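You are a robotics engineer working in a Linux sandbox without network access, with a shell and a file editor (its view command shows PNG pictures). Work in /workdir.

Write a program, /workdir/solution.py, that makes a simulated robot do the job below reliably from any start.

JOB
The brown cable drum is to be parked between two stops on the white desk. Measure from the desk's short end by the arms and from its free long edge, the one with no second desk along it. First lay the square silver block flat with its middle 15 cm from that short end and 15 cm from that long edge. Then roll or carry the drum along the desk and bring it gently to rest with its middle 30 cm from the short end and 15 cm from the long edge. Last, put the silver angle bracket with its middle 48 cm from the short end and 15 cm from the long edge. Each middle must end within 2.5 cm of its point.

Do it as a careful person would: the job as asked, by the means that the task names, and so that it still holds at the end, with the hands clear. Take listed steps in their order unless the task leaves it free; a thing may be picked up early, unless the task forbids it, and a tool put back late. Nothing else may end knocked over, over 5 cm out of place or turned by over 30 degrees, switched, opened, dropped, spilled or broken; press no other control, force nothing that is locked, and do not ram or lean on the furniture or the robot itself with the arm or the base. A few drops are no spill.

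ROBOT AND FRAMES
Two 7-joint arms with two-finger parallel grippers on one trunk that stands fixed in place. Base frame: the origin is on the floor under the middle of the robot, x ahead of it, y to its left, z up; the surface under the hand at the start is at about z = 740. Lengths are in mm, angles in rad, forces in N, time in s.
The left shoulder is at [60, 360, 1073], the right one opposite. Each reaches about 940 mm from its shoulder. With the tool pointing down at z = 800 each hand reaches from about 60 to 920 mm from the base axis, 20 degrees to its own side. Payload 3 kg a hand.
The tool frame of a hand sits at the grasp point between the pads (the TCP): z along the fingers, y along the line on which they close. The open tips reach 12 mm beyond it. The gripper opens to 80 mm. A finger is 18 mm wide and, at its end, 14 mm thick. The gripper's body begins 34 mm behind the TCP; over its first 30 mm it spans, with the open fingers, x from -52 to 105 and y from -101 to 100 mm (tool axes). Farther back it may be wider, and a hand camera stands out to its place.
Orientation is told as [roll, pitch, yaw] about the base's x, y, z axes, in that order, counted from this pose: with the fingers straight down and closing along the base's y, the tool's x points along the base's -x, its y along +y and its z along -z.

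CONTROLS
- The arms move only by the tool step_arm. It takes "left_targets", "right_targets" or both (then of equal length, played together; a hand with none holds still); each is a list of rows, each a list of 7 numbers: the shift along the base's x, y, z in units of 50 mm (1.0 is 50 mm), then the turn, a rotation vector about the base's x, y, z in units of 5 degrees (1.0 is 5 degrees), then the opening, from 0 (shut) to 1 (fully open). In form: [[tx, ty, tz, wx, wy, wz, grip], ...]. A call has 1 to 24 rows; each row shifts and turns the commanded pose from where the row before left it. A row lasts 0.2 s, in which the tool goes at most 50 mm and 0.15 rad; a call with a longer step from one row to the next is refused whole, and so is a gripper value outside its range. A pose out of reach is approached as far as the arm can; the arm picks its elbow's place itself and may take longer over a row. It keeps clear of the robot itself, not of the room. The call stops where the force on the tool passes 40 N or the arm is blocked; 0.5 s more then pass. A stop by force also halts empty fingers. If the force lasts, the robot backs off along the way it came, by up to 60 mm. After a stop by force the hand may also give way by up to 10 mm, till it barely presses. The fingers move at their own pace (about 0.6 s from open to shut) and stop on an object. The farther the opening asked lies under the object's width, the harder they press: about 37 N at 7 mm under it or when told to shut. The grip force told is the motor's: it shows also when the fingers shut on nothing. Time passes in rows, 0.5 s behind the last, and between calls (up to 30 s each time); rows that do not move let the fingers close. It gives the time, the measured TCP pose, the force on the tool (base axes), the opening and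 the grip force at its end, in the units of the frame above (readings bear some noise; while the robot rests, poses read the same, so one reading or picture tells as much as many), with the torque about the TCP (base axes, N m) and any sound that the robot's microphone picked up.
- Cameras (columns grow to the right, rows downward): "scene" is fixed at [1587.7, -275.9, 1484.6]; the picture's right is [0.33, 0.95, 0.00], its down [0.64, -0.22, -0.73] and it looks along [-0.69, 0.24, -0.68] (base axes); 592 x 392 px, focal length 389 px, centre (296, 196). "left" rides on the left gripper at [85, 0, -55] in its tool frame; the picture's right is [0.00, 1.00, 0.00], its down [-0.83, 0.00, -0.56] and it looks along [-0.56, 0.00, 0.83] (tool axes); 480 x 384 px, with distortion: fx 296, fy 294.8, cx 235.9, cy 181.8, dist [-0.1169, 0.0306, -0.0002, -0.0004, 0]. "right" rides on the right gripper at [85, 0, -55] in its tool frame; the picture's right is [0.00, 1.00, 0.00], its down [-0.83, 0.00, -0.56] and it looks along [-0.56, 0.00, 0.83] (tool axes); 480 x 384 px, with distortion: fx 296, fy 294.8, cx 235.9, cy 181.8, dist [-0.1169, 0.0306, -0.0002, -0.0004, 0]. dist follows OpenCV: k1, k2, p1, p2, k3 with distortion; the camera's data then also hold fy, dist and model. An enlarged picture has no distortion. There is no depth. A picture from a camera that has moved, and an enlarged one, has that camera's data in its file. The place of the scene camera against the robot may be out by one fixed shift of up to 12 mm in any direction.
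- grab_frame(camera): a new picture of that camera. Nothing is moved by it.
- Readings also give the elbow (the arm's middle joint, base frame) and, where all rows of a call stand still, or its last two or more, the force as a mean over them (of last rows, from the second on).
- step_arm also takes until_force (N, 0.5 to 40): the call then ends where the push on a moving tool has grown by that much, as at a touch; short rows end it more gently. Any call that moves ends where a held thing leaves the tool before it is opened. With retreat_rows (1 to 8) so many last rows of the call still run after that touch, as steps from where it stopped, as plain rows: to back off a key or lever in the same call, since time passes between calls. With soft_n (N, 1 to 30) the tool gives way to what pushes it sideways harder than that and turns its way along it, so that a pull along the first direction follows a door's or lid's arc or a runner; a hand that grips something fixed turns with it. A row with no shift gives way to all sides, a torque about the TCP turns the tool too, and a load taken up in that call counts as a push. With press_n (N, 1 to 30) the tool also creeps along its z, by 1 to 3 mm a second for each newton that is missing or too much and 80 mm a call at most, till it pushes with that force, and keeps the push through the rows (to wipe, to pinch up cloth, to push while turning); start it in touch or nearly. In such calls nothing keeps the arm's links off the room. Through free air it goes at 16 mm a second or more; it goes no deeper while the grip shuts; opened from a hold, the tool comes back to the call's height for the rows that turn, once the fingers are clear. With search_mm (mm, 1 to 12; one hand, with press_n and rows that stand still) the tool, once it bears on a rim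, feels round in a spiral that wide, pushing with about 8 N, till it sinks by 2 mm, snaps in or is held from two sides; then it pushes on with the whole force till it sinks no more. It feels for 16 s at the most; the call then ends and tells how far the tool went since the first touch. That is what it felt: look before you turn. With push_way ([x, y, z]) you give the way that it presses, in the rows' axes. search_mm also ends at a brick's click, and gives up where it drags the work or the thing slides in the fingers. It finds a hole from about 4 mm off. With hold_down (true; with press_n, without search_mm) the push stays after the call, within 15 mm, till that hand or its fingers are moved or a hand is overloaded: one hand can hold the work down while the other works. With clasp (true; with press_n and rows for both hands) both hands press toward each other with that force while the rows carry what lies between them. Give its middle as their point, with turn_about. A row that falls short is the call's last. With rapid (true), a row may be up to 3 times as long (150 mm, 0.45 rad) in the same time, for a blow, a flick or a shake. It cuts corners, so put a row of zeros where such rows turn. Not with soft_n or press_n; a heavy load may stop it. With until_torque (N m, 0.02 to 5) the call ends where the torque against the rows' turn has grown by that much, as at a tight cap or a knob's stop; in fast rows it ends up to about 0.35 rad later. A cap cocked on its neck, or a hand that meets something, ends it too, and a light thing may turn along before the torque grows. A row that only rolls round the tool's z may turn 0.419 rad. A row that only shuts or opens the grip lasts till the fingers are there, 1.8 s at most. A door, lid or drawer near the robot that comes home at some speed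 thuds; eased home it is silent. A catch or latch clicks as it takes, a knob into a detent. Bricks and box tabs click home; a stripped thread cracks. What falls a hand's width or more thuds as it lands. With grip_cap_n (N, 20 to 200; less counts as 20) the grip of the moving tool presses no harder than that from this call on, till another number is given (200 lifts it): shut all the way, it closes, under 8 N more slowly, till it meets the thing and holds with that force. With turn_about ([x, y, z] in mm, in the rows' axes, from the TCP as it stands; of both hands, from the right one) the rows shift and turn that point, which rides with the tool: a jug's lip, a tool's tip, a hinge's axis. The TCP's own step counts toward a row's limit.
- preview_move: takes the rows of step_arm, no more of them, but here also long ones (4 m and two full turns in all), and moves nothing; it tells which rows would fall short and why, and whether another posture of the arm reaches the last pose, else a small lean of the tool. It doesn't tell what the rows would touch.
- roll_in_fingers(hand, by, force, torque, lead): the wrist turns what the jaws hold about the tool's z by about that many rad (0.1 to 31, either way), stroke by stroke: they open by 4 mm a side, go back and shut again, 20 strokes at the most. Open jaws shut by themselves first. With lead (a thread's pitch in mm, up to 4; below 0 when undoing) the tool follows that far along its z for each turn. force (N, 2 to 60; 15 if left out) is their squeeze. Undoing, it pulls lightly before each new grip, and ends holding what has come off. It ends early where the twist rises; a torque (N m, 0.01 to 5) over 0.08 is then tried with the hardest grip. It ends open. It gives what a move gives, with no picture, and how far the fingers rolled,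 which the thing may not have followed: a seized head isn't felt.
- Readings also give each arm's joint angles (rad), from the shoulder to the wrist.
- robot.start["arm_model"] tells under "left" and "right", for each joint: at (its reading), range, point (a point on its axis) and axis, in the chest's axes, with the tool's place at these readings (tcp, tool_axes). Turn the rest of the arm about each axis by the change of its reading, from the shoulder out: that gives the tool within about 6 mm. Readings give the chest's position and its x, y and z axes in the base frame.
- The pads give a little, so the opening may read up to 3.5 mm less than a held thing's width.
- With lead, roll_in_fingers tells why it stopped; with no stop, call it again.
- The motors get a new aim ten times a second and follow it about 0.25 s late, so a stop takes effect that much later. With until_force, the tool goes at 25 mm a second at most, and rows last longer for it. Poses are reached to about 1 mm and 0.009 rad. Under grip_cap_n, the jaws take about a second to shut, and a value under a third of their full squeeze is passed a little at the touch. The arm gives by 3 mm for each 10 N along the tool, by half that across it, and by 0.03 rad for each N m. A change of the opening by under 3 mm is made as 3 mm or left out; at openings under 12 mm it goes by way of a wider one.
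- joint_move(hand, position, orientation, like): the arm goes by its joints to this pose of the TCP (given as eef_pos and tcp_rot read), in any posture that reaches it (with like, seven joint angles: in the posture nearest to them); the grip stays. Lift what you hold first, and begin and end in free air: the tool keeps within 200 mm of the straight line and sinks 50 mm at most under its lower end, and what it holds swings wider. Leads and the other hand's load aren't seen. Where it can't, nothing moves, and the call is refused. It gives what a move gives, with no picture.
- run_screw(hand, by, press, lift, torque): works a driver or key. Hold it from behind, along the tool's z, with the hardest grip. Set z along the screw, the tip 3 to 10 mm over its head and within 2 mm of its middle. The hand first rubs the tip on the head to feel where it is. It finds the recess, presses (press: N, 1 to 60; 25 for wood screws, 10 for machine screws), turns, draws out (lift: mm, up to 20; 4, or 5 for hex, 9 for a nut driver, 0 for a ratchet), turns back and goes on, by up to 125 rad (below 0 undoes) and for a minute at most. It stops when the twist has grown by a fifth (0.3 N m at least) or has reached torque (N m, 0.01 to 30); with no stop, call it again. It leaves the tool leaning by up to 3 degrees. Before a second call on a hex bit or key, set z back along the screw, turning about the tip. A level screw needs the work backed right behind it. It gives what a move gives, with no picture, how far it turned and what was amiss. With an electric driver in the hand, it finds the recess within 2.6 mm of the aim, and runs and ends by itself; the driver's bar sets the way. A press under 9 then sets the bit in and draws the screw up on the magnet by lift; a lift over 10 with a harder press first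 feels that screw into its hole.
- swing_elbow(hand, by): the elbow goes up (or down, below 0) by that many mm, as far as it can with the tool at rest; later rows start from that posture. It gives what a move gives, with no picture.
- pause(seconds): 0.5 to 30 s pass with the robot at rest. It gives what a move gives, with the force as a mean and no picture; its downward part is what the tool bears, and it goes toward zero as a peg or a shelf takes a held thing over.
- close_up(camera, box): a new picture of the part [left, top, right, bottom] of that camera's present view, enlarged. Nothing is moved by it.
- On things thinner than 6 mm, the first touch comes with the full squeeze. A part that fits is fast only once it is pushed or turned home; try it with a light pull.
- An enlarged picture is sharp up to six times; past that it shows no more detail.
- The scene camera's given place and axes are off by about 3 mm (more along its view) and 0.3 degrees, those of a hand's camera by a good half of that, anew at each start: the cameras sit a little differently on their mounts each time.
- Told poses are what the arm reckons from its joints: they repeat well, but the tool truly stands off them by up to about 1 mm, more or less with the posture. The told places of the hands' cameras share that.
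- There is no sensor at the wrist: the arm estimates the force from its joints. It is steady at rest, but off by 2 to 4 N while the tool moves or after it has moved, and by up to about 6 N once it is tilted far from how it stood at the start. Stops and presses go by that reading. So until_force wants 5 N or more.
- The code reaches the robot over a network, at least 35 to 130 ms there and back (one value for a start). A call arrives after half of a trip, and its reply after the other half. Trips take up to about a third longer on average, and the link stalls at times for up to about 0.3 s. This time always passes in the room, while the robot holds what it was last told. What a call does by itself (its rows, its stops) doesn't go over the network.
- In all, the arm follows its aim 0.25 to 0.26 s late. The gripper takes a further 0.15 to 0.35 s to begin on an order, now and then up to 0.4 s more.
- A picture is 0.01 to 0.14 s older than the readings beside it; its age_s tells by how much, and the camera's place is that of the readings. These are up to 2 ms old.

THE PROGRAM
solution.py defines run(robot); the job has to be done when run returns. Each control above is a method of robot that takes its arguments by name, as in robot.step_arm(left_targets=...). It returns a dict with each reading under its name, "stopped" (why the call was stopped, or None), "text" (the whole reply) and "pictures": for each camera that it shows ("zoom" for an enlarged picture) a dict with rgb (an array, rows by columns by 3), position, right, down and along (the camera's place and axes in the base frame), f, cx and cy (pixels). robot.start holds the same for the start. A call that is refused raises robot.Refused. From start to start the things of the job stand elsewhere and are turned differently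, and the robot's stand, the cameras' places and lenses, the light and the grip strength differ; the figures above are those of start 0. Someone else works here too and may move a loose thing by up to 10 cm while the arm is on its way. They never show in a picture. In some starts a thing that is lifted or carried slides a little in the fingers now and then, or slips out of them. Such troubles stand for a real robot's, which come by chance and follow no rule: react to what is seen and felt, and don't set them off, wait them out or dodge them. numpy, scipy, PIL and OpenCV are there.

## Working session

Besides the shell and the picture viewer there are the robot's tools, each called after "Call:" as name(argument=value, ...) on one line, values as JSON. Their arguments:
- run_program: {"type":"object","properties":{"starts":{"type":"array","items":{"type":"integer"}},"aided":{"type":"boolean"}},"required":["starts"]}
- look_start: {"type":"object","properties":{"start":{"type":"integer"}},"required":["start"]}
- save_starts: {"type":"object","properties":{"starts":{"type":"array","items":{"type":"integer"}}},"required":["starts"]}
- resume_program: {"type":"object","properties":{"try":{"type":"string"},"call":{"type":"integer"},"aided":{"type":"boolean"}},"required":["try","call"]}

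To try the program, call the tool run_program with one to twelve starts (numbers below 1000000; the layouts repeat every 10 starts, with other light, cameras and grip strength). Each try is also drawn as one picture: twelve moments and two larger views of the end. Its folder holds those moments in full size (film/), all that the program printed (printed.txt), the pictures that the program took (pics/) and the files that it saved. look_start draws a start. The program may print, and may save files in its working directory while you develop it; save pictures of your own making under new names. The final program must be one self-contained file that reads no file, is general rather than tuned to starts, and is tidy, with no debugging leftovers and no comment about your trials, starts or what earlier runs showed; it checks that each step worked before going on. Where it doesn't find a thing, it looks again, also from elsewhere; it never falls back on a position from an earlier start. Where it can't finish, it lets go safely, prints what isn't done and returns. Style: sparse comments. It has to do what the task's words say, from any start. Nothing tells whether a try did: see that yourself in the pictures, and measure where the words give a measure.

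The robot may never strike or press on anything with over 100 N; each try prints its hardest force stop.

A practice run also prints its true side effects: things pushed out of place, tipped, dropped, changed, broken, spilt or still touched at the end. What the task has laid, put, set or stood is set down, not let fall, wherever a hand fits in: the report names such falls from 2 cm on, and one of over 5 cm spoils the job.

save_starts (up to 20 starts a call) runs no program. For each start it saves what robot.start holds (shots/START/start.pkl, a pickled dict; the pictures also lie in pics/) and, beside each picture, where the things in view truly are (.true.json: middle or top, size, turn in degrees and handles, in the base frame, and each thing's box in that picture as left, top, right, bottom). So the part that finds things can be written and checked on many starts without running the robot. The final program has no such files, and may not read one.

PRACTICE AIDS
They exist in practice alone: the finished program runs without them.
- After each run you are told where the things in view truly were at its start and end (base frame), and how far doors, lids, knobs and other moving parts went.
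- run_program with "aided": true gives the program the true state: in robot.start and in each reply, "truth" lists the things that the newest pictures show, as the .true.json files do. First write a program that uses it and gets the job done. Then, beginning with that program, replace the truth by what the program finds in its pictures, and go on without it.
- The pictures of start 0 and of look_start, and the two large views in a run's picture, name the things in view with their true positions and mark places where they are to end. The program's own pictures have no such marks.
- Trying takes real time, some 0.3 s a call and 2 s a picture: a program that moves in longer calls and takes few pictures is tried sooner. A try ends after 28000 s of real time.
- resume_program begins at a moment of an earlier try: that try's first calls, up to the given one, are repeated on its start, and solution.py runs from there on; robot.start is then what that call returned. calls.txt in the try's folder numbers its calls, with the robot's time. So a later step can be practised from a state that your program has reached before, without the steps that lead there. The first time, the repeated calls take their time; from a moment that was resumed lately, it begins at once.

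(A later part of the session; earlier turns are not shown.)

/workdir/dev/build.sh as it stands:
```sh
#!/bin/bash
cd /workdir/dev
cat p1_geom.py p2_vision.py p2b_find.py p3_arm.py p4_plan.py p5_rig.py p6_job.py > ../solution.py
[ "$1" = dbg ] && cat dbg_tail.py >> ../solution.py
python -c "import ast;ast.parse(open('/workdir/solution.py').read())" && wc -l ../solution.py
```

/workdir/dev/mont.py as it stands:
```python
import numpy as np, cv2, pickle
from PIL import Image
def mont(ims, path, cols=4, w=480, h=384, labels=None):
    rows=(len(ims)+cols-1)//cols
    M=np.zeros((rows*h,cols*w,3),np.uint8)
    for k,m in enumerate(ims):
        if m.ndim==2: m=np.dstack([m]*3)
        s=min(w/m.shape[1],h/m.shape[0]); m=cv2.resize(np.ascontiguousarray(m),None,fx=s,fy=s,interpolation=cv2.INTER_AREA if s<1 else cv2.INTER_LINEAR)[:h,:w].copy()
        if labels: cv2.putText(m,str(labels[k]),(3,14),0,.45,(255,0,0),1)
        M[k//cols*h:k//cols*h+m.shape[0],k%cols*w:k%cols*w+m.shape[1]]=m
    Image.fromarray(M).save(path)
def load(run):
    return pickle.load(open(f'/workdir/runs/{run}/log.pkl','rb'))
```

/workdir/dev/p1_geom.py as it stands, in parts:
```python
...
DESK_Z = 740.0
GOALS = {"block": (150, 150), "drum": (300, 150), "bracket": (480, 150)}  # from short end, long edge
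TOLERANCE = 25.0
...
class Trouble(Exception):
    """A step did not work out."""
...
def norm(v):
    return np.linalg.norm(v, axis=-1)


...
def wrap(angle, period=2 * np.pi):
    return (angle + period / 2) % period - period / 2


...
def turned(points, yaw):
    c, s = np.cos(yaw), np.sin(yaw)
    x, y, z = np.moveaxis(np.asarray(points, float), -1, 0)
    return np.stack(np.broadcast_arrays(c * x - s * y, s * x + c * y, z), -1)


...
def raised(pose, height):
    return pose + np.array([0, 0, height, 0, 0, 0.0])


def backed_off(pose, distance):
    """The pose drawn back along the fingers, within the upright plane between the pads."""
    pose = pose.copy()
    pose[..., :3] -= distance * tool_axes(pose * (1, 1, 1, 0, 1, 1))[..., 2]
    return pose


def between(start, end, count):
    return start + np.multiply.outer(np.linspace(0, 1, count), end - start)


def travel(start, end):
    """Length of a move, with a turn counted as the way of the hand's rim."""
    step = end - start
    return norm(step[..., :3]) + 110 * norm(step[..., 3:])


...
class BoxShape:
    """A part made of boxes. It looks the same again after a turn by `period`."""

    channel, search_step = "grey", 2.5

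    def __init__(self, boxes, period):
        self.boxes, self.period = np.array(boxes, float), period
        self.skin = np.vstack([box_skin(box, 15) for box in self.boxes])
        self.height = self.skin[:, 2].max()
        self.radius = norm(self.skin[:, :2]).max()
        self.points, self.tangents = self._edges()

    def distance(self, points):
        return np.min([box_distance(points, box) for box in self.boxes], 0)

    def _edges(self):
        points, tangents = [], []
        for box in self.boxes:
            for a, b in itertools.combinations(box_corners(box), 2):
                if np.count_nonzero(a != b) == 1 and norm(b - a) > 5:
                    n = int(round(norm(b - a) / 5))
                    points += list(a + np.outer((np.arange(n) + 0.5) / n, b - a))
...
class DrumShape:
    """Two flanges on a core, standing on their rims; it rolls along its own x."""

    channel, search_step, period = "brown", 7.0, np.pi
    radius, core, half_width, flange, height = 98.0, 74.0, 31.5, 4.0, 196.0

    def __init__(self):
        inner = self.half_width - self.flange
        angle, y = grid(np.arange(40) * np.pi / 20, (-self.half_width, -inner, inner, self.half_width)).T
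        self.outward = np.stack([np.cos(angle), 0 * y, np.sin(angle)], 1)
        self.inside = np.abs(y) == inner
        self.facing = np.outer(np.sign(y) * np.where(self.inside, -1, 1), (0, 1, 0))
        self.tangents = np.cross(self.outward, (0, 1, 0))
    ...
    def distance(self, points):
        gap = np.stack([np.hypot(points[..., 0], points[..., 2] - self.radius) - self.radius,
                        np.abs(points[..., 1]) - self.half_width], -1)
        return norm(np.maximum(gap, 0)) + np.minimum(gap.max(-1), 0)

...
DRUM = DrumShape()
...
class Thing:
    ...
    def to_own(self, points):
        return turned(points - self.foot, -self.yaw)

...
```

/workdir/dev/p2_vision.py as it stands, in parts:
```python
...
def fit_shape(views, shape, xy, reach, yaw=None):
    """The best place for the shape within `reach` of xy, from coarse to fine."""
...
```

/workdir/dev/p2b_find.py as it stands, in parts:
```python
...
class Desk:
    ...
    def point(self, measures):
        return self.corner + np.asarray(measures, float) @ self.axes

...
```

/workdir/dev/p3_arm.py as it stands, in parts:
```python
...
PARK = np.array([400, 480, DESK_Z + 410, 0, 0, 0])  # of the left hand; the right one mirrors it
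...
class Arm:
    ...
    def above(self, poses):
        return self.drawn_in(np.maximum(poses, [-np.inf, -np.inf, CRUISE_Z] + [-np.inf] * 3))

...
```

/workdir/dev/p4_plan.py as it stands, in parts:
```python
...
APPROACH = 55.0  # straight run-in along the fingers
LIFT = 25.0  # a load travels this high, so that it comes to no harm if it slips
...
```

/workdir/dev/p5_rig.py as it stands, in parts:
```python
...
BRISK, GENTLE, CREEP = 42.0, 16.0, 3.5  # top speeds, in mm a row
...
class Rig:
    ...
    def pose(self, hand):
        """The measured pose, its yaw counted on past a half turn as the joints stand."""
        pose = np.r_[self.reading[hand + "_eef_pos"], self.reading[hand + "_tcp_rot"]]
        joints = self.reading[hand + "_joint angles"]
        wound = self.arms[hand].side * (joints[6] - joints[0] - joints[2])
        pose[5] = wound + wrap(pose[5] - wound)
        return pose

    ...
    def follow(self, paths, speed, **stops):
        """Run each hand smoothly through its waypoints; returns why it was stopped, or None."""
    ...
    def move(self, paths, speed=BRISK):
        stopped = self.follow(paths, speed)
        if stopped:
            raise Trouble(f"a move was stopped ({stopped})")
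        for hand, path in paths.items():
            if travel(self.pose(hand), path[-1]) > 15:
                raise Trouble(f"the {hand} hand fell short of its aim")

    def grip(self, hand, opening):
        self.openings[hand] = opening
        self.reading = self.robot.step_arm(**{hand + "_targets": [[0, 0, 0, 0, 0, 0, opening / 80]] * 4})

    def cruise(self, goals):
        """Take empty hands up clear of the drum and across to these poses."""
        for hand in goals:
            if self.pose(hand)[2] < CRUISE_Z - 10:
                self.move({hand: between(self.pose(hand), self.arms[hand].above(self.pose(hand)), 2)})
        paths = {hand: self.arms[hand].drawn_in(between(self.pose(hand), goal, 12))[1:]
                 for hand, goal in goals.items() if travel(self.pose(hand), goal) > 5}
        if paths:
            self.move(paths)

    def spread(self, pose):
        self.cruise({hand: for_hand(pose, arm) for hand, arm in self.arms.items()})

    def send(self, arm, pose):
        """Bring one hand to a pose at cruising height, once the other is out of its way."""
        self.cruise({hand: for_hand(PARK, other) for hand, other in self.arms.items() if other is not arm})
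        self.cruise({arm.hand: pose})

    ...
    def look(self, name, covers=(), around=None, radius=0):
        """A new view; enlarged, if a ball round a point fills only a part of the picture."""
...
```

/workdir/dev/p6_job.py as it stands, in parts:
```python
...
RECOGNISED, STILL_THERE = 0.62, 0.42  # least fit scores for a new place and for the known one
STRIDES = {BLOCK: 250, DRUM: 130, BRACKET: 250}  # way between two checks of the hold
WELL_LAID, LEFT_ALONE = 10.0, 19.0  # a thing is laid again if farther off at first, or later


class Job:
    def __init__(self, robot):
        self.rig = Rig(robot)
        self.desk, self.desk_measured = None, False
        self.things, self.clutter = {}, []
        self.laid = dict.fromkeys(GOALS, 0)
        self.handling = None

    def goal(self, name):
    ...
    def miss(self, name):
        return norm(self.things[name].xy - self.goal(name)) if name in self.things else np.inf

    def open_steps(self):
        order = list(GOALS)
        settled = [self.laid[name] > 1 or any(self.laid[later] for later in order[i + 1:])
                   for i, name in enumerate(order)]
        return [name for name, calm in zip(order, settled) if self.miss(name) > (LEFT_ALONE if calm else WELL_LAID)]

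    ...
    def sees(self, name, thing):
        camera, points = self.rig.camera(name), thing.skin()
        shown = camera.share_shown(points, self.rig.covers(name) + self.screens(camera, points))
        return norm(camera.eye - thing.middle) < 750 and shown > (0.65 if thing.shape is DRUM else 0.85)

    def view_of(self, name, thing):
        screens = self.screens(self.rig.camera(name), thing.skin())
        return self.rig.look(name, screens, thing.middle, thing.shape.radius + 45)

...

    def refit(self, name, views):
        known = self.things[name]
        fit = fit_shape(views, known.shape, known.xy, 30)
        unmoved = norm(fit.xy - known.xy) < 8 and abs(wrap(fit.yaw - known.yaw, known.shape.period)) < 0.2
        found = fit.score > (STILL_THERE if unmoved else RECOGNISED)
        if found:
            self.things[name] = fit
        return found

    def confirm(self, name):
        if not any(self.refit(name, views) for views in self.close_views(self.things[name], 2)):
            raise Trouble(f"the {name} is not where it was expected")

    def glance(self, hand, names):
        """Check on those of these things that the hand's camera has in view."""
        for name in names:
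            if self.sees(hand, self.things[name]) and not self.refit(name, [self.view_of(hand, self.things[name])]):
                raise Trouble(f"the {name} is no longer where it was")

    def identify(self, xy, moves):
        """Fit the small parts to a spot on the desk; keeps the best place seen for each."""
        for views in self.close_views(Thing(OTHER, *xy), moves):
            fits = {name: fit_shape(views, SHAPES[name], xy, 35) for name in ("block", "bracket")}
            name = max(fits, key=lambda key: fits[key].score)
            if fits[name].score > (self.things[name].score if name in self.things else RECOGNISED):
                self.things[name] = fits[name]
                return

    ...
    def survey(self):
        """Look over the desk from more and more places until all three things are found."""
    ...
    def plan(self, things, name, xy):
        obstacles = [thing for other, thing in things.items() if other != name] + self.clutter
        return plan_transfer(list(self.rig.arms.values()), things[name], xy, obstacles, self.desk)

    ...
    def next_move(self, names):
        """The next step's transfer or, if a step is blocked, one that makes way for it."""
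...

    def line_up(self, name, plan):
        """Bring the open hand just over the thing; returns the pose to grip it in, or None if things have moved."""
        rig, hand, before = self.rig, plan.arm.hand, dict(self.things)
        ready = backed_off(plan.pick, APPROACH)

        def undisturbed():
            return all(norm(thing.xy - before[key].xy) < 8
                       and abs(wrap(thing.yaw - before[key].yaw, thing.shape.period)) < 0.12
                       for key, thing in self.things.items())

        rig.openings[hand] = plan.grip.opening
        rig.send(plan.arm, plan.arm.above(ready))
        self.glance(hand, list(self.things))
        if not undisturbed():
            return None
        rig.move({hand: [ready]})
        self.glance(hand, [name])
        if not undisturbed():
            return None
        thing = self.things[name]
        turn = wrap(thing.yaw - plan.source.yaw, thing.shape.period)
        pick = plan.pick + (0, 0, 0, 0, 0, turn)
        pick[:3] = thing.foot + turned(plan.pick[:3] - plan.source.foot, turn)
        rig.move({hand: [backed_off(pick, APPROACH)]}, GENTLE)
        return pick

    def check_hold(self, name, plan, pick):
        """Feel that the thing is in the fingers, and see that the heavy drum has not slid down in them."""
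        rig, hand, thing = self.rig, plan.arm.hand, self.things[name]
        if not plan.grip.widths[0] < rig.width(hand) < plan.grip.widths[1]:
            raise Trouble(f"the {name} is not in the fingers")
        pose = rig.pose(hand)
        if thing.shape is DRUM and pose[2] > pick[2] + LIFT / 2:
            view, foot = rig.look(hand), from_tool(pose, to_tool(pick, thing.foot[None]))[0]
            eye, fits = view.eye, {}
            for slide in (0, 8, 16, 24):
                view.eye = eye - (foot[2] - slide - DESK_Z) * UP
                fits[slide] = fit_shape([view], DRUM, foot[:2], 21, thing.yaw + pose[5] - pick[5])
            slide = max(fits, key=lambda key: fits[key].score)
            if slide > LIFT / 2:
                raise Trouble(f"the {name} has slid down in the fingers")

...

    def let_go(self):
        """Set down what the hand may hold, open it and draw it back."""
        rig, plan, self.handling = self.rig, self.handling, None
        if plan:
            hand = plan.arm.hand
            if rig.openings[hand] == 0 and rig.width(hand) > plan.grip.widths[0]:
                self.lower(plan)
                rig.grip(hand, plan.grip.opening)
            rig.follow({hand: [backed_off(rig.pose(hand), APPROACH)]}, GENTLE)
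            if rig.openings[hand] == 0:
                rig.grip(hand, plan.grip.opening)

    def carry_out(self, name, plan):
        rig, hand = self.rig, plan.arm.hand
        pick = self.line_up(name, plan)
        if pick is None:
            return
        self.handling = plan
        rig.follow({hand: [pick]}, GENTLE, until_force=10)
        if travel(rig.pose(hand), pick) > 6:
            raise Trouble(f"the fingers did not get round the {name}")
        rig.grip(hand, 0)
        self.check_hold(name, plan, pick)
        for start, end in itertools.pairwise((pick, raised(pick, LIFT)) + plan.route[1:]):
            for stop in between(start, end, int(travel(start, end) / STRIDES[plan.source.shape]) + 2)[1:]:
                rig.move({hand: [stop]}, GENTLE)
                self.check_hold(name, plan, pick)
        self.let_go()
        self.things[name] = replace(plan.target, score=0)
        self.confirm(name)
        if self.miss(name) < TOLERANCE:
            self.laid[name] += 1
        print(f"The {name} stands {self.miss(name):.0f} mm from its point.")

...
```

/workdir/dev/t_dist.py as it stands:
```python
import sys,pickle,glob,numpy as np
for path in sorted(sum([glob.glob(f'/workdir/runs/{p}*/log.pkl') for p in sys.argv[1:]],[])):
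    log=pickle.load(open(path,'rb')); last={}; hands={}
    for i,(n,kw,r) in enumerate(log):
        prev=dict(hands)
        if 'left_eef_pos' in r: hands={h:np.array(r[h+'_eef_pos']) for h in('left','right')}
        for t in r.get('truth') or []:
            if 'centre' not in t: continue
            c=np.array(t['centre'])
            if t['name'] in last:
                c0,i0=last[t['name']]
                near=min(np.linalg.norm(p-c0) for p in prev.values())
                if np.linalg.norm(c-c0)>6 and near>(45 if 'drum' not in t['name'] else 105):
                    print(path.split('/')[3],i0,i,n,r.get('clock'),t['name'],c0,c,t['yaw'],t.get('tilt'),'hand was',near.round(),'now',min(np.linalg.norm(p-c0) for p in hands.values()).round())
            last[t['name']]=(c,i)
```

```bash
cd /workdir/dev && python - <<'EOF'
import re
s=open('p6_job.py').read()
s=s.replace('''WELL_LAID, LEFT_ALONE = 10.0, 19.0  # a thing is laid again if farther off at first, or later
''','''WELL_LAID, LEFT_ALONE = 10.0, 19.0  # a thing is laid again if farther off at first, or later
MOST_ROUNDS, MOST_SETBACKS = 60, 8  # in all; since the last thing was laid
''')
s=s.replace('''        self.laid = dict.fromkeys(GOALS, 0)
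        self.handling = None
''','''        self.due, self.laid, self.setbacks = list(GOALS), dict.fromkeys(GOALS, 0), 0
        self.handling, self.drum_stirred = None, False
''')
s=s.replace('''    def let_go(self):
''','''    def steady_drum(self, hand, pick):
        """Rest the fingertips on the rims, so that the drum settles and does not roll when next let go."""
        rest = np.r_[pick[:2], DESK_Z + DRUM.height + 9.5, pick[3:]]
        self.rig.openings[hand] = 2 * DRUM.half_width - 18
        self.rig.move({hand: [raised(rest, 13)]}, CREEP)
        self.rig.follow({hand: [rest]}, CREEP / 3, until_force=20)
        self.rig.move({hand: [backed_off(pick, APPROACH)]}, CREEP)
        self.drum_stirred = False

    def let_go(self):
''')
old=s[s.index('    def carry_out(self'):]
new='''    def transfer(self, name, plan, pick):
        rig, hand = self.rig, plan.arm.hand
        self.handling = plan
        self.drum_stirred |= name == "drum"
        rig.follow({hand: [pick]}, GENTLE, until_force=10)
        if travel(rig.pose(hand), pick) > 6:
            raise Trouble(f"the fingers did not get round the {name}")
        rig.grip(hand, 0)
        self.check_hold(name, plan, pick)
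        for start, end in itertools.pairwise((pick, raised(pick, LIFT)) + plan.route[1:]):
            for stop in between(start, end, int(travel(start, end) / STRIDES[plan.source.shape]) + 2)[1:]:
                rig.move({hand: [stop]}, GENTLE)
                self.check_hold(name, plan, pick)
        self.let_go()
        self.things[name] = replace(plan.target, score=0)

    def carry_out(self, name, plan):
        pick = self.line_up(name, plan)
        if pick is None:
            return
        if name == "drum" and self.drum_stirred and not pick[3:5].any():
            self.steady_drum(plan.arm.hand, pick)
        else:
            self.transfer(name, plan, pick)
        if name == "drum":
            self.rig.wait(2)
        self.confirm(name)
        if self.miss(name) < TOLERANCE:
            self.laid[name], self.setbacks = self.laid[name] + 1, 0
        print(f"The {name} stands {self.miss(name):.0f} mm from its point.")

    def advance(self):
        """Do the next thing that is due; nothing stays due once all are seen to be in their places."""
        self.let_go()
        steps = self.open_steps()
        if steps and steps[0] not in self.things:
            self.survey()
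        if not self.open_steps():
            for name in reversed(GOALS):
                self.confirm(name)
        self.due = self.open_steps()
        if self.due and self.due[0] not in self.things:
            raise Trouble(f"the {self.due[0]} was not found")
        if self.due:
            self.carry_out(*self.next_move(list(itertools.takewhile(self.things.__contains__, self.due))))


def run(robot):
    job, failures = Job(robot), (Trouble, robot.Refused)
    for _ in range(MOST_ROUNDS):
        try:
            job.advance()
        except failures as trouble:
            print(f"Looking again: {trouble}.")
            job.things, job.setbacks = {}, job.setbacks + 1
        if not job.due or job.setbacks >= MOST_SETBACKS:
            break
    try:
        job.let_go()
        job.rig.spread(PARK)
    except failures as trouble:
        print(f"The hands could not be parked: {trouble}.")
    print("Not done: " + ", ".join(job.due) if job.due else "Done.")
'''
s=s.replace(old,new)
open('p6_job.py','w').write(s)
s=open('p5_rig.py').read()
s=s.replace('''    def cruise(self, goals):''','''    def wait(self, seconds):
        self.reading = self.robot.pause(seconds=seconds)

    def cruise(self, goals):''')
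open('p5_rig.py','w').write(s)
EOF
cat t_plan.py data.py; python - <<'EOF'
import json,glob,numpy as np
for s in range(10):
    f=sorted(glob.glob(f'/workdir/shots/{s}/**/*scene*.true.json',recursive=True))
    t=json.load(open(f[0]))
    t=t if isinstance(t,list) else t.get('things',t)
    print(s,[(x['name'][:9],x.get('centre') or x.get('top'),x.get('yaw')) for x in t])
EOF
```

```text
from data import *
import time,json
exec(''.join(open(f'/workdir/dev/{f}.py').read() for f in ('p1_geom','p2_vision','p2b_find','p3_arm','p4_plan')))
st=pickle.load(open('/workdir/shots/0/start.pkl','rb'))
arms=[Arm(h,st) for h in HANDS]
def layout(s):
    T=truths(load(f'006_start{20+s}'))
    top=T['white desk']; tc=np.array(top['top'][:2])+((-351,-487) if top['yaw']==90 else (-487,351))
    d=Desk(tc,np.array([[0,1.],[1,0]]) if top['yaw']==90 else np.array([[1.,0],[0,-1]]),800)
    th={n:Thing(SHAPES[n],*T[n]['centre'][:2],np.radians(T[n]['yaw']+(90 if n=='bracket' else 0))) for n in SHAPES}
    return d,th,[Thing(OTHER,*T['gear']['centre'][:2])] if 'gear' in T else []
if __name__=='__main__':
  for s in range(10):
    d,th,others=layout(s)
    for n,g in GOALS.items():
        t0=time.time()
        obs=[t for k,t in th.items() if k!=n]+others
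        p=plan_transfer(arms,th[n],d.point(g),obs,d)
        if p:
            print(s,n,p.arm.hand,f'cost {p.cost:.1f} open {p.grip.opening} rpy',np.degrees(p.pick[3:]).round(),'->',np.degrees(p.place[5]).round(),'rel',np.degrees(p.grip.pose[5]).round(),'room',p.arm.room(np.array([p.pick,p.place])).round(),'gap',p.arm.clearance(np.array([p.pick,p.place]),p.grip.opening,obs).round(),[r[:3].astype(int).tolist() for r in p.route[1:-1]],f'{time.time()-t0:.1f}s')
            th[n]=p.target
        else:
            print(s,n,'NONE',f'{time.time()-t0:.1f}s'); th[n]=Thing(SHAPES[n],*d.point(g),d.yaw)
import sys,pickle,glob,numpy as np
sys.path.insert(0,'/workdir/dev'); sys.path.insert(0,'/workdir')
from mont import *
NAMES={'motor mount block':'block','angle bracket':'bracket','cable drum':'drum','nylon gear':'gear'}
def truths(log):
    T={}
    for tag,r in log:
        for t in r.get('truth',[]):
            T.setdefault(NAMES.get(t['name'],t['name']),t)
    return T
def draw(v,things,base=None,scale=1):
    im=(v.rgb if base is None else base).astype(np.uint8).copy()
    im[~v.free]=im[~v.free]//2+np.array([0,60,0],np.uint8)
    im=cv2.resize(im,None,fx=scale,fy=scale)
    for t,col in things:
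        w=t.shape.shown(t.to_own(v.eye))
        for p in v.project(t.to_world(t.shape.points[w>0])):
            if np.abs(p).max()<1e4: cv2.circle(im,tuple(int(round(x)) for x in (p+.5)*scale-.5),1,col,-1)
    return im
0 [('motor mou', [622.0, -146.0, 748.0], -13.0), ('white des', [900.0, 100.0, 740.0], 90.0), ('cable dru', [707.0, 99.0, 838.0], 90.0), ('angle bra', [649.0, 286.0, 765.0], 135.0)]
1 [('motor mou', [693.0, -136.0, 748.0], -47.0), ('white des', [900.0, 0.0, 740.0], 90.0), ('cable dru', [725.0, 66.0, 838.0], 90.0), ('angle bra', [670.0, 335.0, 765.0], -46.0)]
2 [('motor mou', [571.0, 15.0, 748.0], 46.0), ('white des', [700.0, -250.0, 740.0], 0.0), ('cable dru', [617.0, -363.0, 838.0], 0.0), ('angle bra', [861.0, -183.0, 765.0], -62.0), ('nylon gea', [383.0, -300.0, 747.0], 0.0)]
3 [('motor mou', [598.0, 86.0, 748.0], 60.0), ('white des', [900.0, 0.0, 740.0], 90.0), ('cable dru', [845.0, 146.0, 838.0], 90.0), ('angle bra', [690.0, 242.0, 765.0], 159.0)]
4 [('motor mou', [456.0, -18.0, 748.0], -159.0), ('white des', [700.0, -200.0, 740.0], 0.0), ('cable dru', [642.0, -28.0, 838.0], 0.0), ('angle bra', [779.0, 115.0, 765.0], 62.0), ('nylon gea', [450.0, -185.0, 747.0], 0.0)]
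5 [('motor mou', [663.0, 18.0, 748.0], 129.0), ('white des', [950.0, -50.0, 740.0], 90.0), ('cable dru', [748.0, 18.0, 838.0], 90.0), ('angle bra', [698.0, 339.0, 765.0], -71.0)]
6 [('motor mou', [802.0, -78.0, 748.0], -56.0), ('white des', [900.0, 0.0, 740.0], 90.0), ('cable dru', [853.0, 101.0, 838.0], 90.0), ('angle bra', [747.0, 328.0, 765.0], -35.0)]
7 [('motor mou', [688.0, -245.0, 748.0], 67.0), ('white des', [900.0, 0.0, 740.0], 90.0), ('cable dru', [779.0, -78.0, 838.0], 90.0), ('angle bra', [743.0, 400.0, 765.0], -51.0)]
8 [('motor mou', [539.0, -56.0, 748.0], -100.0), ('white des', [700.0, -200.0, 740.0], 0.0), ('cable dru', [750.0, -64.0, 838.0], 0.0), ('angle bra', [756.0, 20.0, 765.0], 126.0), ('nylon gea', [360.0, -250.0, 747.0], 0.0)]
9 [('motor mou', [580.0, -188.0, 748.0], -170.0), ('white des', [700.0, -150.0, 740.0], 0.0), ('cable dru', [828.0, -380.0, 838.0], 0.0), ('angle bra', [650.0, -109.0, 765.0], 64.0), ('nylon gea', [450.0, -338.0, 747.0], 0.0)]
```

```bash
cd /workdir/dev && python - <<'EOF'
s=open('p1_geom.py').read()
s=s.replace('''    channel, search_step = "grey", 2.5
''','''    channel, search_step, search_reach = "grey", 2.5, 30
''')
s=s.replace('''    channel, search_step, period = "brown", 7.0, np.pi
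''','''    channel, search_step, search_reach, period = "brown", 7.0, 63, np.pi
''')
s=s.replace('''    def distance(self, points):
        return self.shape.distance(self.to_own(points))
''','''    def distance(self, points):
        return self.shape.distance(self.to_own(points))

    def turn_from(self, other):
        return wrap(self.yaw - other.yaw, self.shape.period)

    def stands_as(self, other):
        return norm(self.xy - other.xy) < 8 and abs(self.turn_from(other)) < 0.15
''')
open('p1_geom.py','w').write(s)
s=open('p6_job.py').read()
old=s[s.index('    def refit(self'):s.index('    def confirm(self')]
s=s.replace(old,'''    def refit(self, name, views):
        known = self.things[name]
        fit = fit_shape(views, known.shape, known.xy, known.shape.search_reach)
        found = fit.score > (STILL_THERE if fit.stands_as(known) else RECOGNISED)
        if found:
            self.things[name] = fit
        return found

''')
old=s[s.index('    def glance(self'):s.index('    def identify(self')]
s=s.replace(old,'''    def undisturbed(self, hand, names):
        """Check on those of these things that the hand's camera has in view; False if one has shifted."""
        before = dict(self.things)
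        for name in names:
            if self.sees(hand, before[name]) and not self.refit(name, [self.view_of(hand, before[name])]):
                raise Trouble(f"the {name} is no longer where it was")
        return all(self.things[name].stands_as(before[name]) for name in names)

''')
old=s[s.index('    def line_up(self'):s.index('    def check_hold(self')]
s=s.replace(old,'''    def line_up(self, name, plan):
        """Bring the open hand just over the thing; returns the pose to grip it in, or None if things have moved."""
        rig, hand, ready = self.rig, plan.arm.hand, backed_off(plan.pick, APPROACH)
        rig.openings[hand] = plan.grip.opening
        rig.send(plan.arm, plan.arm.above(ready))
        if not self.undisturbed(hand, list(self.things)):
            return None
        rig.move({hand: [ready]})
        if not self.undisturbed(hand, [name]):
            return None
        thing = self.things[name]
        turn = thing.turn_from(plan.source)
        pick = plan.pick + (0, 0, 0, 0, 0, turn)
        pick[:3] = thing.foot + turned(plan.pick[:3] - plan.source.foot, turn)
        rig.move({hand: [backed_off(pick, APPROACH)]}, GENTLE)
        return pick

''')
old=s[s.index('    def transfer(self'):s.index('    def advance(self')]
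s=s.replace(old,'''    def take(self, name, plan, pick):
        rig, hand, thing = self.rig, plan.arm.hand, self.things[name]
        self.handling = plan
        rig.follow({hand: [pick]}, GENTLE, until_force=10)
        if travel(rig.pose(hand), pick) > 6:
            raise Trouble(f"the fingers did not get round the {name}")
        fit = fit_shape([rig.look(hand)], thing.shape, thing.xy, thing.shape.search_reach)
        rig.grip(hand, 0)
        self.check_hold(name, plan, pick)

    def carry(self, name, plan, pick):
        for start, end in itertools.pairwise((pick, raised(pick, LIFT)) + plan.route[1:]):
            for stop in between(start, end, int(travel(start, end) / STRIDES[plan.source.shape]) + 2)[1:]:
                self.rig.move({plan.arm.hand: [stop]}, GENTLE)
                self.check_hold(name, plan, pick)

    def carry_out(self, name, plan):
        pick = self.line_up(name, plan)
        if pick is None:
            return
        if name == "drum" and self.drum_stirred and not pick[3:5].any():
            self.steady_drum(plan.arm.hand, pick)
            self.confirm(name)
            return
        self.drum_stirred |= name == "drum"
        self.take(name, plan, pick)
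        self.carry(name, plan, pick)
        self.let_go()
        if name == "drum":
            self.rig.wait(2)
        self.things[name] = plan.target
        self.confirm(name)
        if self.miss(name) < TOLERANCE:
            self.laid[name], self.setbacks = self.laid[name] + 1, 0
        print(f"The {name} stands {self.miss(name):.0f} mm from its point.")

''')
s=s.replace('''        self.rig.move({hand: [backed_off(pick, APPROACH)]}, CREEP)
        self.drum_stirred = False
''','''        self.rig.move({hand: [backed_off(pick, APPROACH)]}, CREEP)
        self.rig.wait(1)
        self.drum_stirred = False
''')
open('p6_job.py','w').write(s)
EOF
./build.sh dbg
```

```text
1306 ../solution.py
```

Call:
run_program(starts=[37,46,49,50,51,52,53,54,55,56,57,58], aided=true)

```text
start 37: the program ran to its end; ended at 182 s after 127 calls; force stops 0; side effects: none; picture: runs/014_start37/film.png
truly, at the start (base frame, mm): motor mount block middle [688.0, -245.0, 748.0], turned 67.0 degrees; white desk top [900.0, 0.0, 740.0], turned 90.0 degrees; cable drum middle [779.0, -78.0, 838.0], turned 90.0 degrees; angle bracket middle [743.0, 400.0, 765.0], turned -51.0 degrees
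truly, at the end (base frame, mm): motor mount block middle [696.0, -334.0, 748.0], turned 91.0 degrees; white desk top [900.0, 0.0, 740.0], turned 90.0 degrees; cable drum middle [696.0, -185.0, 838.0], turned 90.0 degrees; angle bracket middle [696.0, -5.0, 765.0], turned -90.0 degrees
Looking again: the block is no longer where it was.
The block stands 1 mm from its point.
Looking again: the drum has slid down in the fingers.
The drum stands 2 mm from its point.
The bracket stands 2 mm from its point.
Done.

start 46: the program ran to its end; ended at 136 s after 89 calls; force stops 0; side effects: none; picture: runs/014_start46/film.png
truly, at the start (base frame, mm): motor mount block middle [802.0, -78.0, 748.0], turned -56.0 degrees; white desk top [900.0, 0.0, 740.0], turned 90.0 degrees; cable drum middle [853.0, 101.0, 838.0], turned 90.0 degrees; angle bracket middle [747.0, 328.0, 765.0], turned -35.0 degrees
truly, at the end (base frame, mm): motor mount block middle [694.0, -334.0, 748.0], turned -91.0 degrees; white desk top [900.0, 0.0, 740.0], turned 90.0 degrees; cable drum middle [698.0, -187.0, 838.0], turned 90.0 degrees; angle bracket middle [696.0, -4.0, 765.0], turned -90.0 degrees
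The block stands 2 mm from its point.
The drum stands 1 mm from its point.
The bracket stands 2 mm from its point.
Done.

start 49: the program ran to its end; ended at 145 s after 87 calls; force stops 0; side effects: none; picture: runs/014_start49/film.png
truly, at the start (base frame, mm): motor mount block middle [580.0, -188.0, 748.0], turned -170.0 degrees; white desk top [700.0, -150.0, 740.0], turned 0.0 degrees; cable drum middle [828.0, -380.0, 838.0], turned 0.0 degrees; angle bracket middle [650.0, -109.0, 765.0], turned 64.0 degrees; nylon gear middle [450.0, -338.0, 747.0], turned 0.0 degrees
truly, at the end (base frame, mm): motor mount block middle [365.0, 52.0, 748.0], turned 179.0 degrees; white desk top [700.0, -150.0, 740.0], turned 0.0 degrees; cable drum middle [511.0, 53.0, 838.0], turned 0.0 degrees; angle bracket middle [692.0, 54.0, 765.0], turned 58.0 degrees; nylon gear middle [450.0, -338.0, 747.0], turned 0.0 degrees
The block stands 0 mm from its point.
The drum stands 2 mm from its point.
The bracket stands 1 mm from its point.
Done.

start 50: the program ran to its end; ended at 114 s after 73 calls; force stops 0; side effects: none; picture: runs/014_start50/film.png
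truly, at the start (base frame, mm): motor mount block middle [622.0, -146.0, 748.0], turned -13.0 degrees; white desk top [900.0, 100.0, 740.0], turned 90.0 degrees; cable drum middle [707.0, 99.0, 838.0], turned 90.0 degrees; angle bracket middle [649.0, 286.0, 765.0], turned 135.0 degrees
truly, at the end (base frame, mm): motor mount block middle [695.0, -235.0, 748.0], turned -1.0 degrees; white desk top [900.0, 100.0, 740.0], turned 90.0 degrees; cable drum middle [695.0, -83.0, 838.0], turned 90.0 degrees; angle bracket middle [696.0, 91.0, 765.0], turned 90.0 degrees
The block stands 1 mm from its point.
The drum stands 1 mm from its point.
The bracket stands 3 mm from its point.
Done.

start 51: the program ran to its end; ended at 339 s after 259 calls; force stops 0; side effects: none; picture: runs/014_start51/film.png
truly, at the start (base frame, mm): motor mount block middle [693.0, -136.0, 748.0], turned -47.0 degrees; white desk top [900.0, 0.0, 740.0], turned 90.0 degrees; cable drum middle [725.0, 66.0, 838.0], turned 90.0 degrees; angle bracket middle [670.0, 335.0, 765.0], turned -46.0 degrees
truly, at the end (base frame, mm): motor mount block middle [697.0, -339.0, 748.0], turned 0.0 degrees; white desk top [900.0, 0.0, 740.0], turned 90.0 degrees; cable drum middle [696.0, -186.0, 838.0], turned 90.0 degrees; angle bracket middle [695.0, -7.0, 765.0], turned -90.0 degrees
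Looking again: a move was stopped (stopped in row 3 (right hand): the held thing left the tool; the commanded pose is now the measured one).
Looking again: the block is no longer where it was.
Looking again: a move was stopped (stopped in row 9 (right hand): the held thing left the tool; the commanded pose is now the measured one).
Looking again: the block is not in the fingers.
Looking again: a move was stopped (stopped in row 3 (right hand): the held thing left the tool; the commanded pose is now the measured one).
Looking again: a move was stopped (stopped in row 1 (right hand): the held thing left the tool; the commanded pose is now the measured one).
Looking again: a move was stopped (stopped in row 7 (right hand): the held thing left the tool; the commanded pose is now the measured one).
The block stands 3 mm from its point.
The drum stands 2 mm from its point.
The bracket stands 3 mm from its point.
Done.

start 52: the program ran to its end; ended at 193 s after 117 calls; force stops 0; side effects: none; picture: runs/014_start52/film.png
truly, at the start (base frame, mm): motor mount block middle [571.0, 15.0, 748.0], turned 46.0 degrees; white desk top [700.0, -250.0, 740.0], turned 0.0 degrees; cable drum middle [617.0, -363.0, 838.0], turned 0.0 degrees; angle bracket middle [861.0, -183.0, 765.0], turned -62.0 degrees; nylon gear middle [383.0, -300.0, 747.0], turned 0.0 degrees
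truly, at the end (base frame, mm): motor mount block middle [364.0, -49.0, 748.0], turned 90.0 degrees; white desk top [700.0, -250.0, 740.0], turned 0.0 degrees; cable drum middle [515.0, -47.0, 840.0], turned 0.0 degrees; angle bracket middle [691.0, -51.0, 765.0], turned 69.0 degrees; nylon gear middle [383.0, -300.0, 747.0], turned 0.0 degrees
Looking again: a move was stopped (stopped in row 10 (left hand): the held thing left the tool; the commanded pose is now the measured one).
The block stands 2 mm from its point.
The drum stands 3 mm from its point.
The bracket stands 2 mm from its point.
Done.

start 53: the program ran to its end; ended at 123 s after 76 calls; force stops 0; side effects: none; picture: runs/014_start53/film.png
truly, at the start (base frame, mm): motor mount block middle [598.0, 86.0, 748.0], turned 60.0 degrees; white desk top [900.0, 0.0, 740.0], turned 90.0 degrees; cable drum middle [845.0, 146.0, 838.0], turned 90.0 degrees; angle bracket middle [690.0, 242.0, 765.0], turned 159.0 degrees
truly, at the end (base frame, mm): motor mount block middle [699.0, -335.0, 748.0], turned 90.0 degrees; white desk top [900.0, 0.0, 740.0], turned 90.0 degrees; cable drum middle [693.0, -184.0, 840.0], turned 90.0 degrees; angle bracket middle [694.0, -6.0, 765.0], turned 90.0 degrees
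The block stands 1 mm from its point.
The drum stands 5 mm from its point.
The bracket stands 0 mm from its point.
Done.

start 54: the program ran to its end; ended at 294 s after 170 calls; force stops 0; side effects: none; picture: runs/014_start54/film.png
truly, at the start (base frame, mm): motor mount block middle [456.0, -18.0, 748.0], turned -159.0 degrees; white desk top [700.0, -200.0, 740.0], turned 0.0 degrees; cable drum middle [642.0, -28.0, 838.0], turned 0.0 degrees; angle bracket middle [779.0, 115.0, 765.0], turned 62.0 degrees; nylon gear middle [450.0, -185.0, 747.0], turned 0.0 degrees
truly, at the end (base frame, mm): motor mount block middle [366.0, 5.0, 748.0], turned 179.0 degrees; white desk top [700.0, -200.0, 740.0], turned 0.0 degrees; cable drum middle [517.0, 6.0, 838.0], turned 1.0 degrees; angle bracket middle [690.0, 6.0, 765.0], turned -180.0 degrees
Looking again: the block is no longer where it was.
The drum stands 221 mm from its point.
Looking again: a move was stopped (stopped in row 10 (left hand): the held thing left the tool; the commanded pose is now the measured one).
The block stands 1 mm from its point.
The drum stands 1 mm from its point.
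The bracket stands 1 mm from its point.
Done.

start 55: the program ran to its end; ended at 218 s after 142 calls; force stops 0; side effects: none; picture: runs/014_start55/film.png
truly, at the start (base frame, mm): motor mount block middle [663.0, 18.0, 748.0], turned 129.0 degrees; white desk top [950.0, -50.0, 740.0], turned 90.0 degrees; cable drum middle [748.0, 18.0, 838.0], turned 90.0 degrees; angle bracket middle [698.0, 339.0, 765.0], turned -71.0 degrees
truly, at the end (base frame, mm): motor mount block middle [747.0, -387.0, 748.0], turned -180.0 degrees; white desk top [950.0, -50.0, 740.0], turned 90.0 degrees; cable drum middle [745.0, -239.0, 838.0], turned 90.0 degrees; angle bracket middle [746.0, -59.0, 765.0], turned -90.0 degrees
Looking again: the block is no longer where it was.
Looking again: a move was stopped (stopped in row 12 (right hand): the held thing left the tool; the commanded pose is now the measured one).
The block stands 1 mm from its point.
The drum stands 2 mm from its point.
The bracket stands 6 mm from its point.
Done.

start 56: the program ran to its end; ended at 202 s after 139 calls; force stops 0; side effects: none; picture: runs/014_start56/film.png
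truly, at the start (base frame, mm): motor mount block middle [802.0, -78.0, 748.0], turned -56.0 degrees; white desk top [900.0, 0.0, 740.0], turned 90.0 degrees; cable drum middle [853.0, 101.0, 838.0], turned 90.0 degrees; angle bracket middle [747.0, 328.0, 765.0], turned -35.0 degrees
truly, at the end (base frame, mm): motor mount block middle [693.0, -340.0, 748.0], turned -90.0 degrees; white desk top [900.0, 0.0, 740.0], turned 90.0 degrees; cable drum middle [691.0, -189.0, 838.0], turned 90.0 degrees; angle bracket middle [691.0, -12.0, 765.0], turned -90.0 degrees
Looking again: the block is no longer where it was.
Looking again: a move was stopped (stopped in row 7 (right hand): the held thing left the tool; the commanded pose is now the measured one).
The block stands 4 mm from its point.
The drum stands 0 mm from its point.
The bracket stands 1 mm from its point.
Done.

start 57: the program ran to its end; ended at 331 s after 171 calls; force stops 0; side effects: none; picture: runs/014_start57/film.png
truly, at the start (base frame, mm): motor mount block middle [688.0, -245.0, 748.0], turned 67.0 degrees; white desk top [900.0, 0.0, 740.0], turned 90.0 degrees; cable drum middle [779.0, -78.0, 838.0], turned 90.0 degrees; angle bracket middle [743.0, 400.0, 765.0], turned -51.0 degrees; nylon gear middle [950.0, -162.0, 747.0], turned 90.0 degrees
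truly, at the end (base frame, mm): motor mount block middle [699.0, -333.0, 748.0], turned 90.0 degrees; white desk top [900.0, 0.0, 740.0], turned 90.0 degrees; cable drum middle [693.0, -184.0, 838.0], turned 90.0 degrees; angle bracket middle [692.0, -2.0, 765.0], turned -90.0 degrees
Looking again: a move was stopped (stopped in row 1 (right hand): the held thing left the tool; the commanded pose is now the measured one).
Looking again: a move was stopped (stopped in row 12 (right hand): the held thing left the tool; the commanded pose is now the measured one).
The block stands 1 mm from its point.
Looking again: there is no safe way to bring the drum to its point.
Looking again: there is no safe way to bring the drum to its point.
The drum stands 1 mm from its point.
The bracket stands 1 mm from its point.
Done.

start 58: the program ran to its end; ended at 139 s after 81 calls; force stops 0; side effects: none; picture: runs/014_start58/film.png
truly, at the start (base frame, mm): motor mount block middle [539.0, -56.0, 748.0], turned -100.0 degrees; white desk top [700.0, -200.0, 740.0], turned 0.0 degrees; cable drum middle [750.0, -64.0, 838.0], turned 0.0 degrees; angle bracket middle [756.0, 20.0, 765.0], turned 126.0 degrees; nylon gear middle [360.0, -250.0, 747.0], turned 0.0 degrees
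truly, at the end (base frame, mm): motor mount block middle [368.0, 6.0, 748.0], turned -91.0 degrees; white desk top [700.0, -200.0, 740.0], turned 0.0 degrees; cable drum middle [516.0, 4.0, 840.0], turned 0.0 degrees; angle bracket middle [689.0, 4.0, 765.0], turned 30.0 degrees
The block stands 1 mm from its point.
The drum stands 2 mm from its point.
The bracket stands 1 mm from its point.
Done.
```

```bash
cd /workdir/dev && for s in 37 54 55 56; do echo == $s; grep -n -B9 "no longer" ../runs/014_start$s/notes.txt | cut -c1-220; done; python t_dist.py 014
```

```text
== 37
25-[15] t=21.0 right n=17 [659, -288, 1060] [0, 6, -11] F=[0.0, 0.4, 0.3] w=66.0 g=0.1 q=[0.0, 0.2, 0.1, 1.8, 0.0, 1.2, 0.3]  stop=None
26-[16] t=25.0 right n=17 [689, -243, 1000] [0, 0, 68] F=[0.2, 0.4, 0.3] w=66.0 g=0.0 q=[-0.0, 0.3, 0.2, 1.8, -0.1, 1.0, -0.9]  stop=None
27-[17] close_up {'camera': 'right', 'box': [61, 131, 378, 384]}
28-    fit cable drum n=1 reach=63 at [777.0, -77.0] -> [776.2, -75.6] yaw=89 score=0.86 err=[-2.8, 2.4] dyaw=-1.1 z=838.0 tilt=0
29-[18] close_up {'camera': 'right', 'box': [148, 14, 324, 155]}
30-    fit motor mount block n=1 reach=30 at [688.0, -243.0] -> [687.0, -241.9] yaw=68 score=0.83 err=[-1.0, 3.1] dyaw=0.5 z=748.0 tilt=0
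31-[19] t=27.4 right n=7 [688, -243, 809] [0, 0, 67] F=[0.7, -0.4, 0.2] w=66.0 g=0.1 q=[0.0, 0.7, 0.2, 1.9, -0.2, 0.6, -0.9]  stop=None
32-[20] close_up {'camera': 'right', 'box': [54, 47, 422, 341]}
33-    fit motor mount block n=1 reach=30 at [687.0, -242.0] -> [685.2, -265.9] yaw=68 score=0.23 err=[13.2, 41.1] dyaw=1.5 z=748.0 tilt=0
34:>>> Looking again: the block is no longer where it was.
== 54
41-  PLAN block left open=66 pick=[468.0, -15.0, 756.0] [0.0, -10.0, 21.0] place=[363.0, 7.0, 756.0] [0.0, -10.0, -90.0] via=[] cost=2.0 clutter=[[455.0, -190.0]] corner=[207.6, 160.2] yaw=0.1
42-[24] t=36.1 left n=7 [456, -16, 1000] [0, 0, 21] F=[-0.9, -0.5, -2.7] w=66.0 g=0.0 q=[0.2, 0.1, 0.5, 2.2, -0.1, 0.9, 1.2]  stop=None
43-[25] t=37.3 left n=3 [460, -19, 1001] [0, -10, 21] F=[-1.5, 0.1, -2.2] w=66.0 g=0.0 q=[0.3, 0.1, 0.5, 2.2, -0.3, 0.8, 1.3]  stop=None
44-[26] close_up {'camera': 'left', 'box': [5, 93, 332, 354]}
45-    fit cable drum n=1 reach=63 at [638.0, -28.0] -> [638.1, -28.2] yaw=0 score=0.87 err=[-3.9, -0.2] dyaw=0.0 z=838.0 tilt=0
46-[27] close_up {'camera': 'left', 'box': [188, 211, 297, 298]}
47-    fit angle bracket n=1 reach=30 at [774.0, 116.0] -> [774.0, 115.6] yaw=150 score=0.72 err=[-5.0, 0.6] dyaw=-2.0 z=765.0 tilt=0
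48-[28] close_up {'camera': 'left', 'box': [141, 0, 330, 151]}
49-    fit motor mount block n=1 reach=30 at [469.0, -14.0] -> [495.1, -14.1] yaw=21 score=0.26 err=[-38.9, -12.1] dyaw=0.6 z=748.0 tilt=0
50:>>> Looking again: the block is no longer where it was.
== 55
36-[20] t=24.1 right n=11 [672, -466, 1020] [0, 11, 45] F=[0.2, -0.5, -0.6] w=79.9 g=0.0 q=[0.1, 0.3, -0.3, 1.7, -0.1, 1.2, -0.9]  stop=None
37-[21] grab_frame {'camera': 'right'}
38-  PLAN block right open=78 pick=[661.0, 17.0, 757.0] [0.0, -20.0, 9.0] place=[745.0, -387.0, 757.0] [0.0, -20.0, -30.0] via=[[661.0, -247.0, 782.0]] cost=7.1 clutter=[[985.0, -150.0]] corner=[591.7, -543.1] yaw=90.0
39-[22] t=30.1 right n=18 [643, 14, 1000] [0, -20, 9] F=[0.1, -0.2, -0.4] w=79.9 g=0.1 q=[0.7, 0.4, -0.2, 1.9, -0.2, 0.6, 0.6]  stop=None
40-[23] grab_frame {'camera': 'right'}
41-    fit cable drum n=1 reach=63 at [748.0, 17.0] -> [749.8, 16.0] yaw=90 score=0.89 err=[1.8, -2.0] dyaw=0.0 z=838.0 tilt=0
42-[24] t=32.4 right n=7 [643, 14, 808] [0, -20, 9] F=[0.5, 0.9, -0.4] w=79.9 g=0.1 q=[0.7, 0.7, -0.2, 1.9, -0.2, 0.3, 0.6]  stop=None
43-[25] close_up {'camera': 'right', 'box': [52, 38, 420, 333]}
44-    fit motor mount block n=1 reach=30 at [664.0, 17.0] -> [671.1, 29.6] yaw=10 score=0.34 err=[28.1, -48.4] dyaw=-34.5 z=748.0 tilt=0
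45:>>> Looking again: the block is no longer where it was.
== 56
38-[22] t=30.4 right n=14 [716, -228, 1010] [0, 1, -28] F=[0.4, -1.0, 0.7] w=66.0 g=0.1 q=[0.1, 0.4, 0.1, 1.6, -0.0, 1.1, 0.7]  stop=None
39-[23] t=33.8 right n=14 [795, -86, 1000] [0, -10, 34] F=[-1.0, 1.4, 0.4] w=66.0 g=0.0 q=[0.2, 0.8, 0.3, 1.2, -0.2, 1.0, -0.2]  stop=None
40-[24] close_up {'camera': 'right', 'box': [144, 79, 480, 348]}
41-    fit cable drum n=1 reach=63 at [849.0, 103.0] -> [853.4, 99.9] yaw=90 score=0.85 err=[0.4, -1.1] dyaw=0.0 z=838.0 tilt=0
42-[25] close_up {'camera': 'right', 'box': [141, 0, 331, 152]}
43-    fit motor mount block n=1 reach=30 at [804.0, -81.0] -> [801.9, -80.5] yaw=34 score=0.87 err=[-0.1, -2.5] dyaw=0.1 z=748.0 tilt=0
44-[26] t=36.5 right n=7 [795, -87, 811] [0, -10, 34] F=[-0.9, 1.0, 0.4] w=66.0 g=0.1 q=[0.2, 1.0, 0.2, 1.2, -0.2, 0.7, -0.2]  stop=None
45-[27] close_up {'camera': 'right', 'box': [56, 38, 426, 334]}
46-    fit motor mount block n=1 reach=30 at [802.0, -81.0] -> [818.4, -107.0] yaw=32 score=0.30 err=[35.4, 19.0] dyaw=-0.1 z=748.0 tilt=0
47:>>> Looking again: the block is no longer where it was.
014_start37 18 19 step_arm 27.4 motor mount block [ 688. -245.  748.] [ 673. -304.  748.] 66.0 0 hand was 253.0 now 61.0
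014_start37 20 21 step_arm 29.6 motor mount block [ 672. -307.  748.] [ 666. -330.  748.] 66.0 0 hand was 90.0 now 260.0
014_start51 46 47 step_arm 59.8 motor mount block [ 688. -135.  748.] [670. -79. 748.] -29.0 0 hand was 252.0 now 62.0
014_start51 47 48 close_up None motor mount block [670. -79. 748.] [667. -70. 748.] -29.0 0 hand was 86.0 now 86.0
014_start54 22 23 close_up None motor mount block [460. -17. 748.] [480. -13. 748.] -159.0 0 hand was 63.0 now 63.0
014_start54 23 24 step_arm 36.1 motor mount block [480. -13. 748.] [534.  -2. 748.] -160.0 0 hand was 67.0 now 253.0
014_start55 23 24 step_arm 32.4 motor mount block [663.  18. 748.] [650.  57. 748.] 131.0 0 hand was 253.0 now 64.0
014_start55 24 25 close_up None motor mount block [650.  57. 748.] [643.  78. 748.] 135.0 0 hand was 74.0 now 74.0
014_start55 25 26 step_arm 34.7 motor mount block [643.  78. 748.] [635. 104. 748.] 135.0 0 hand was 88.0 now 260.0
014_start56 25 26 step_arm 36.5 motor mount block [802. -78. 748.] [ 783. -126.  748.] -58.0 0 hand was 252.0 now 64.0
```

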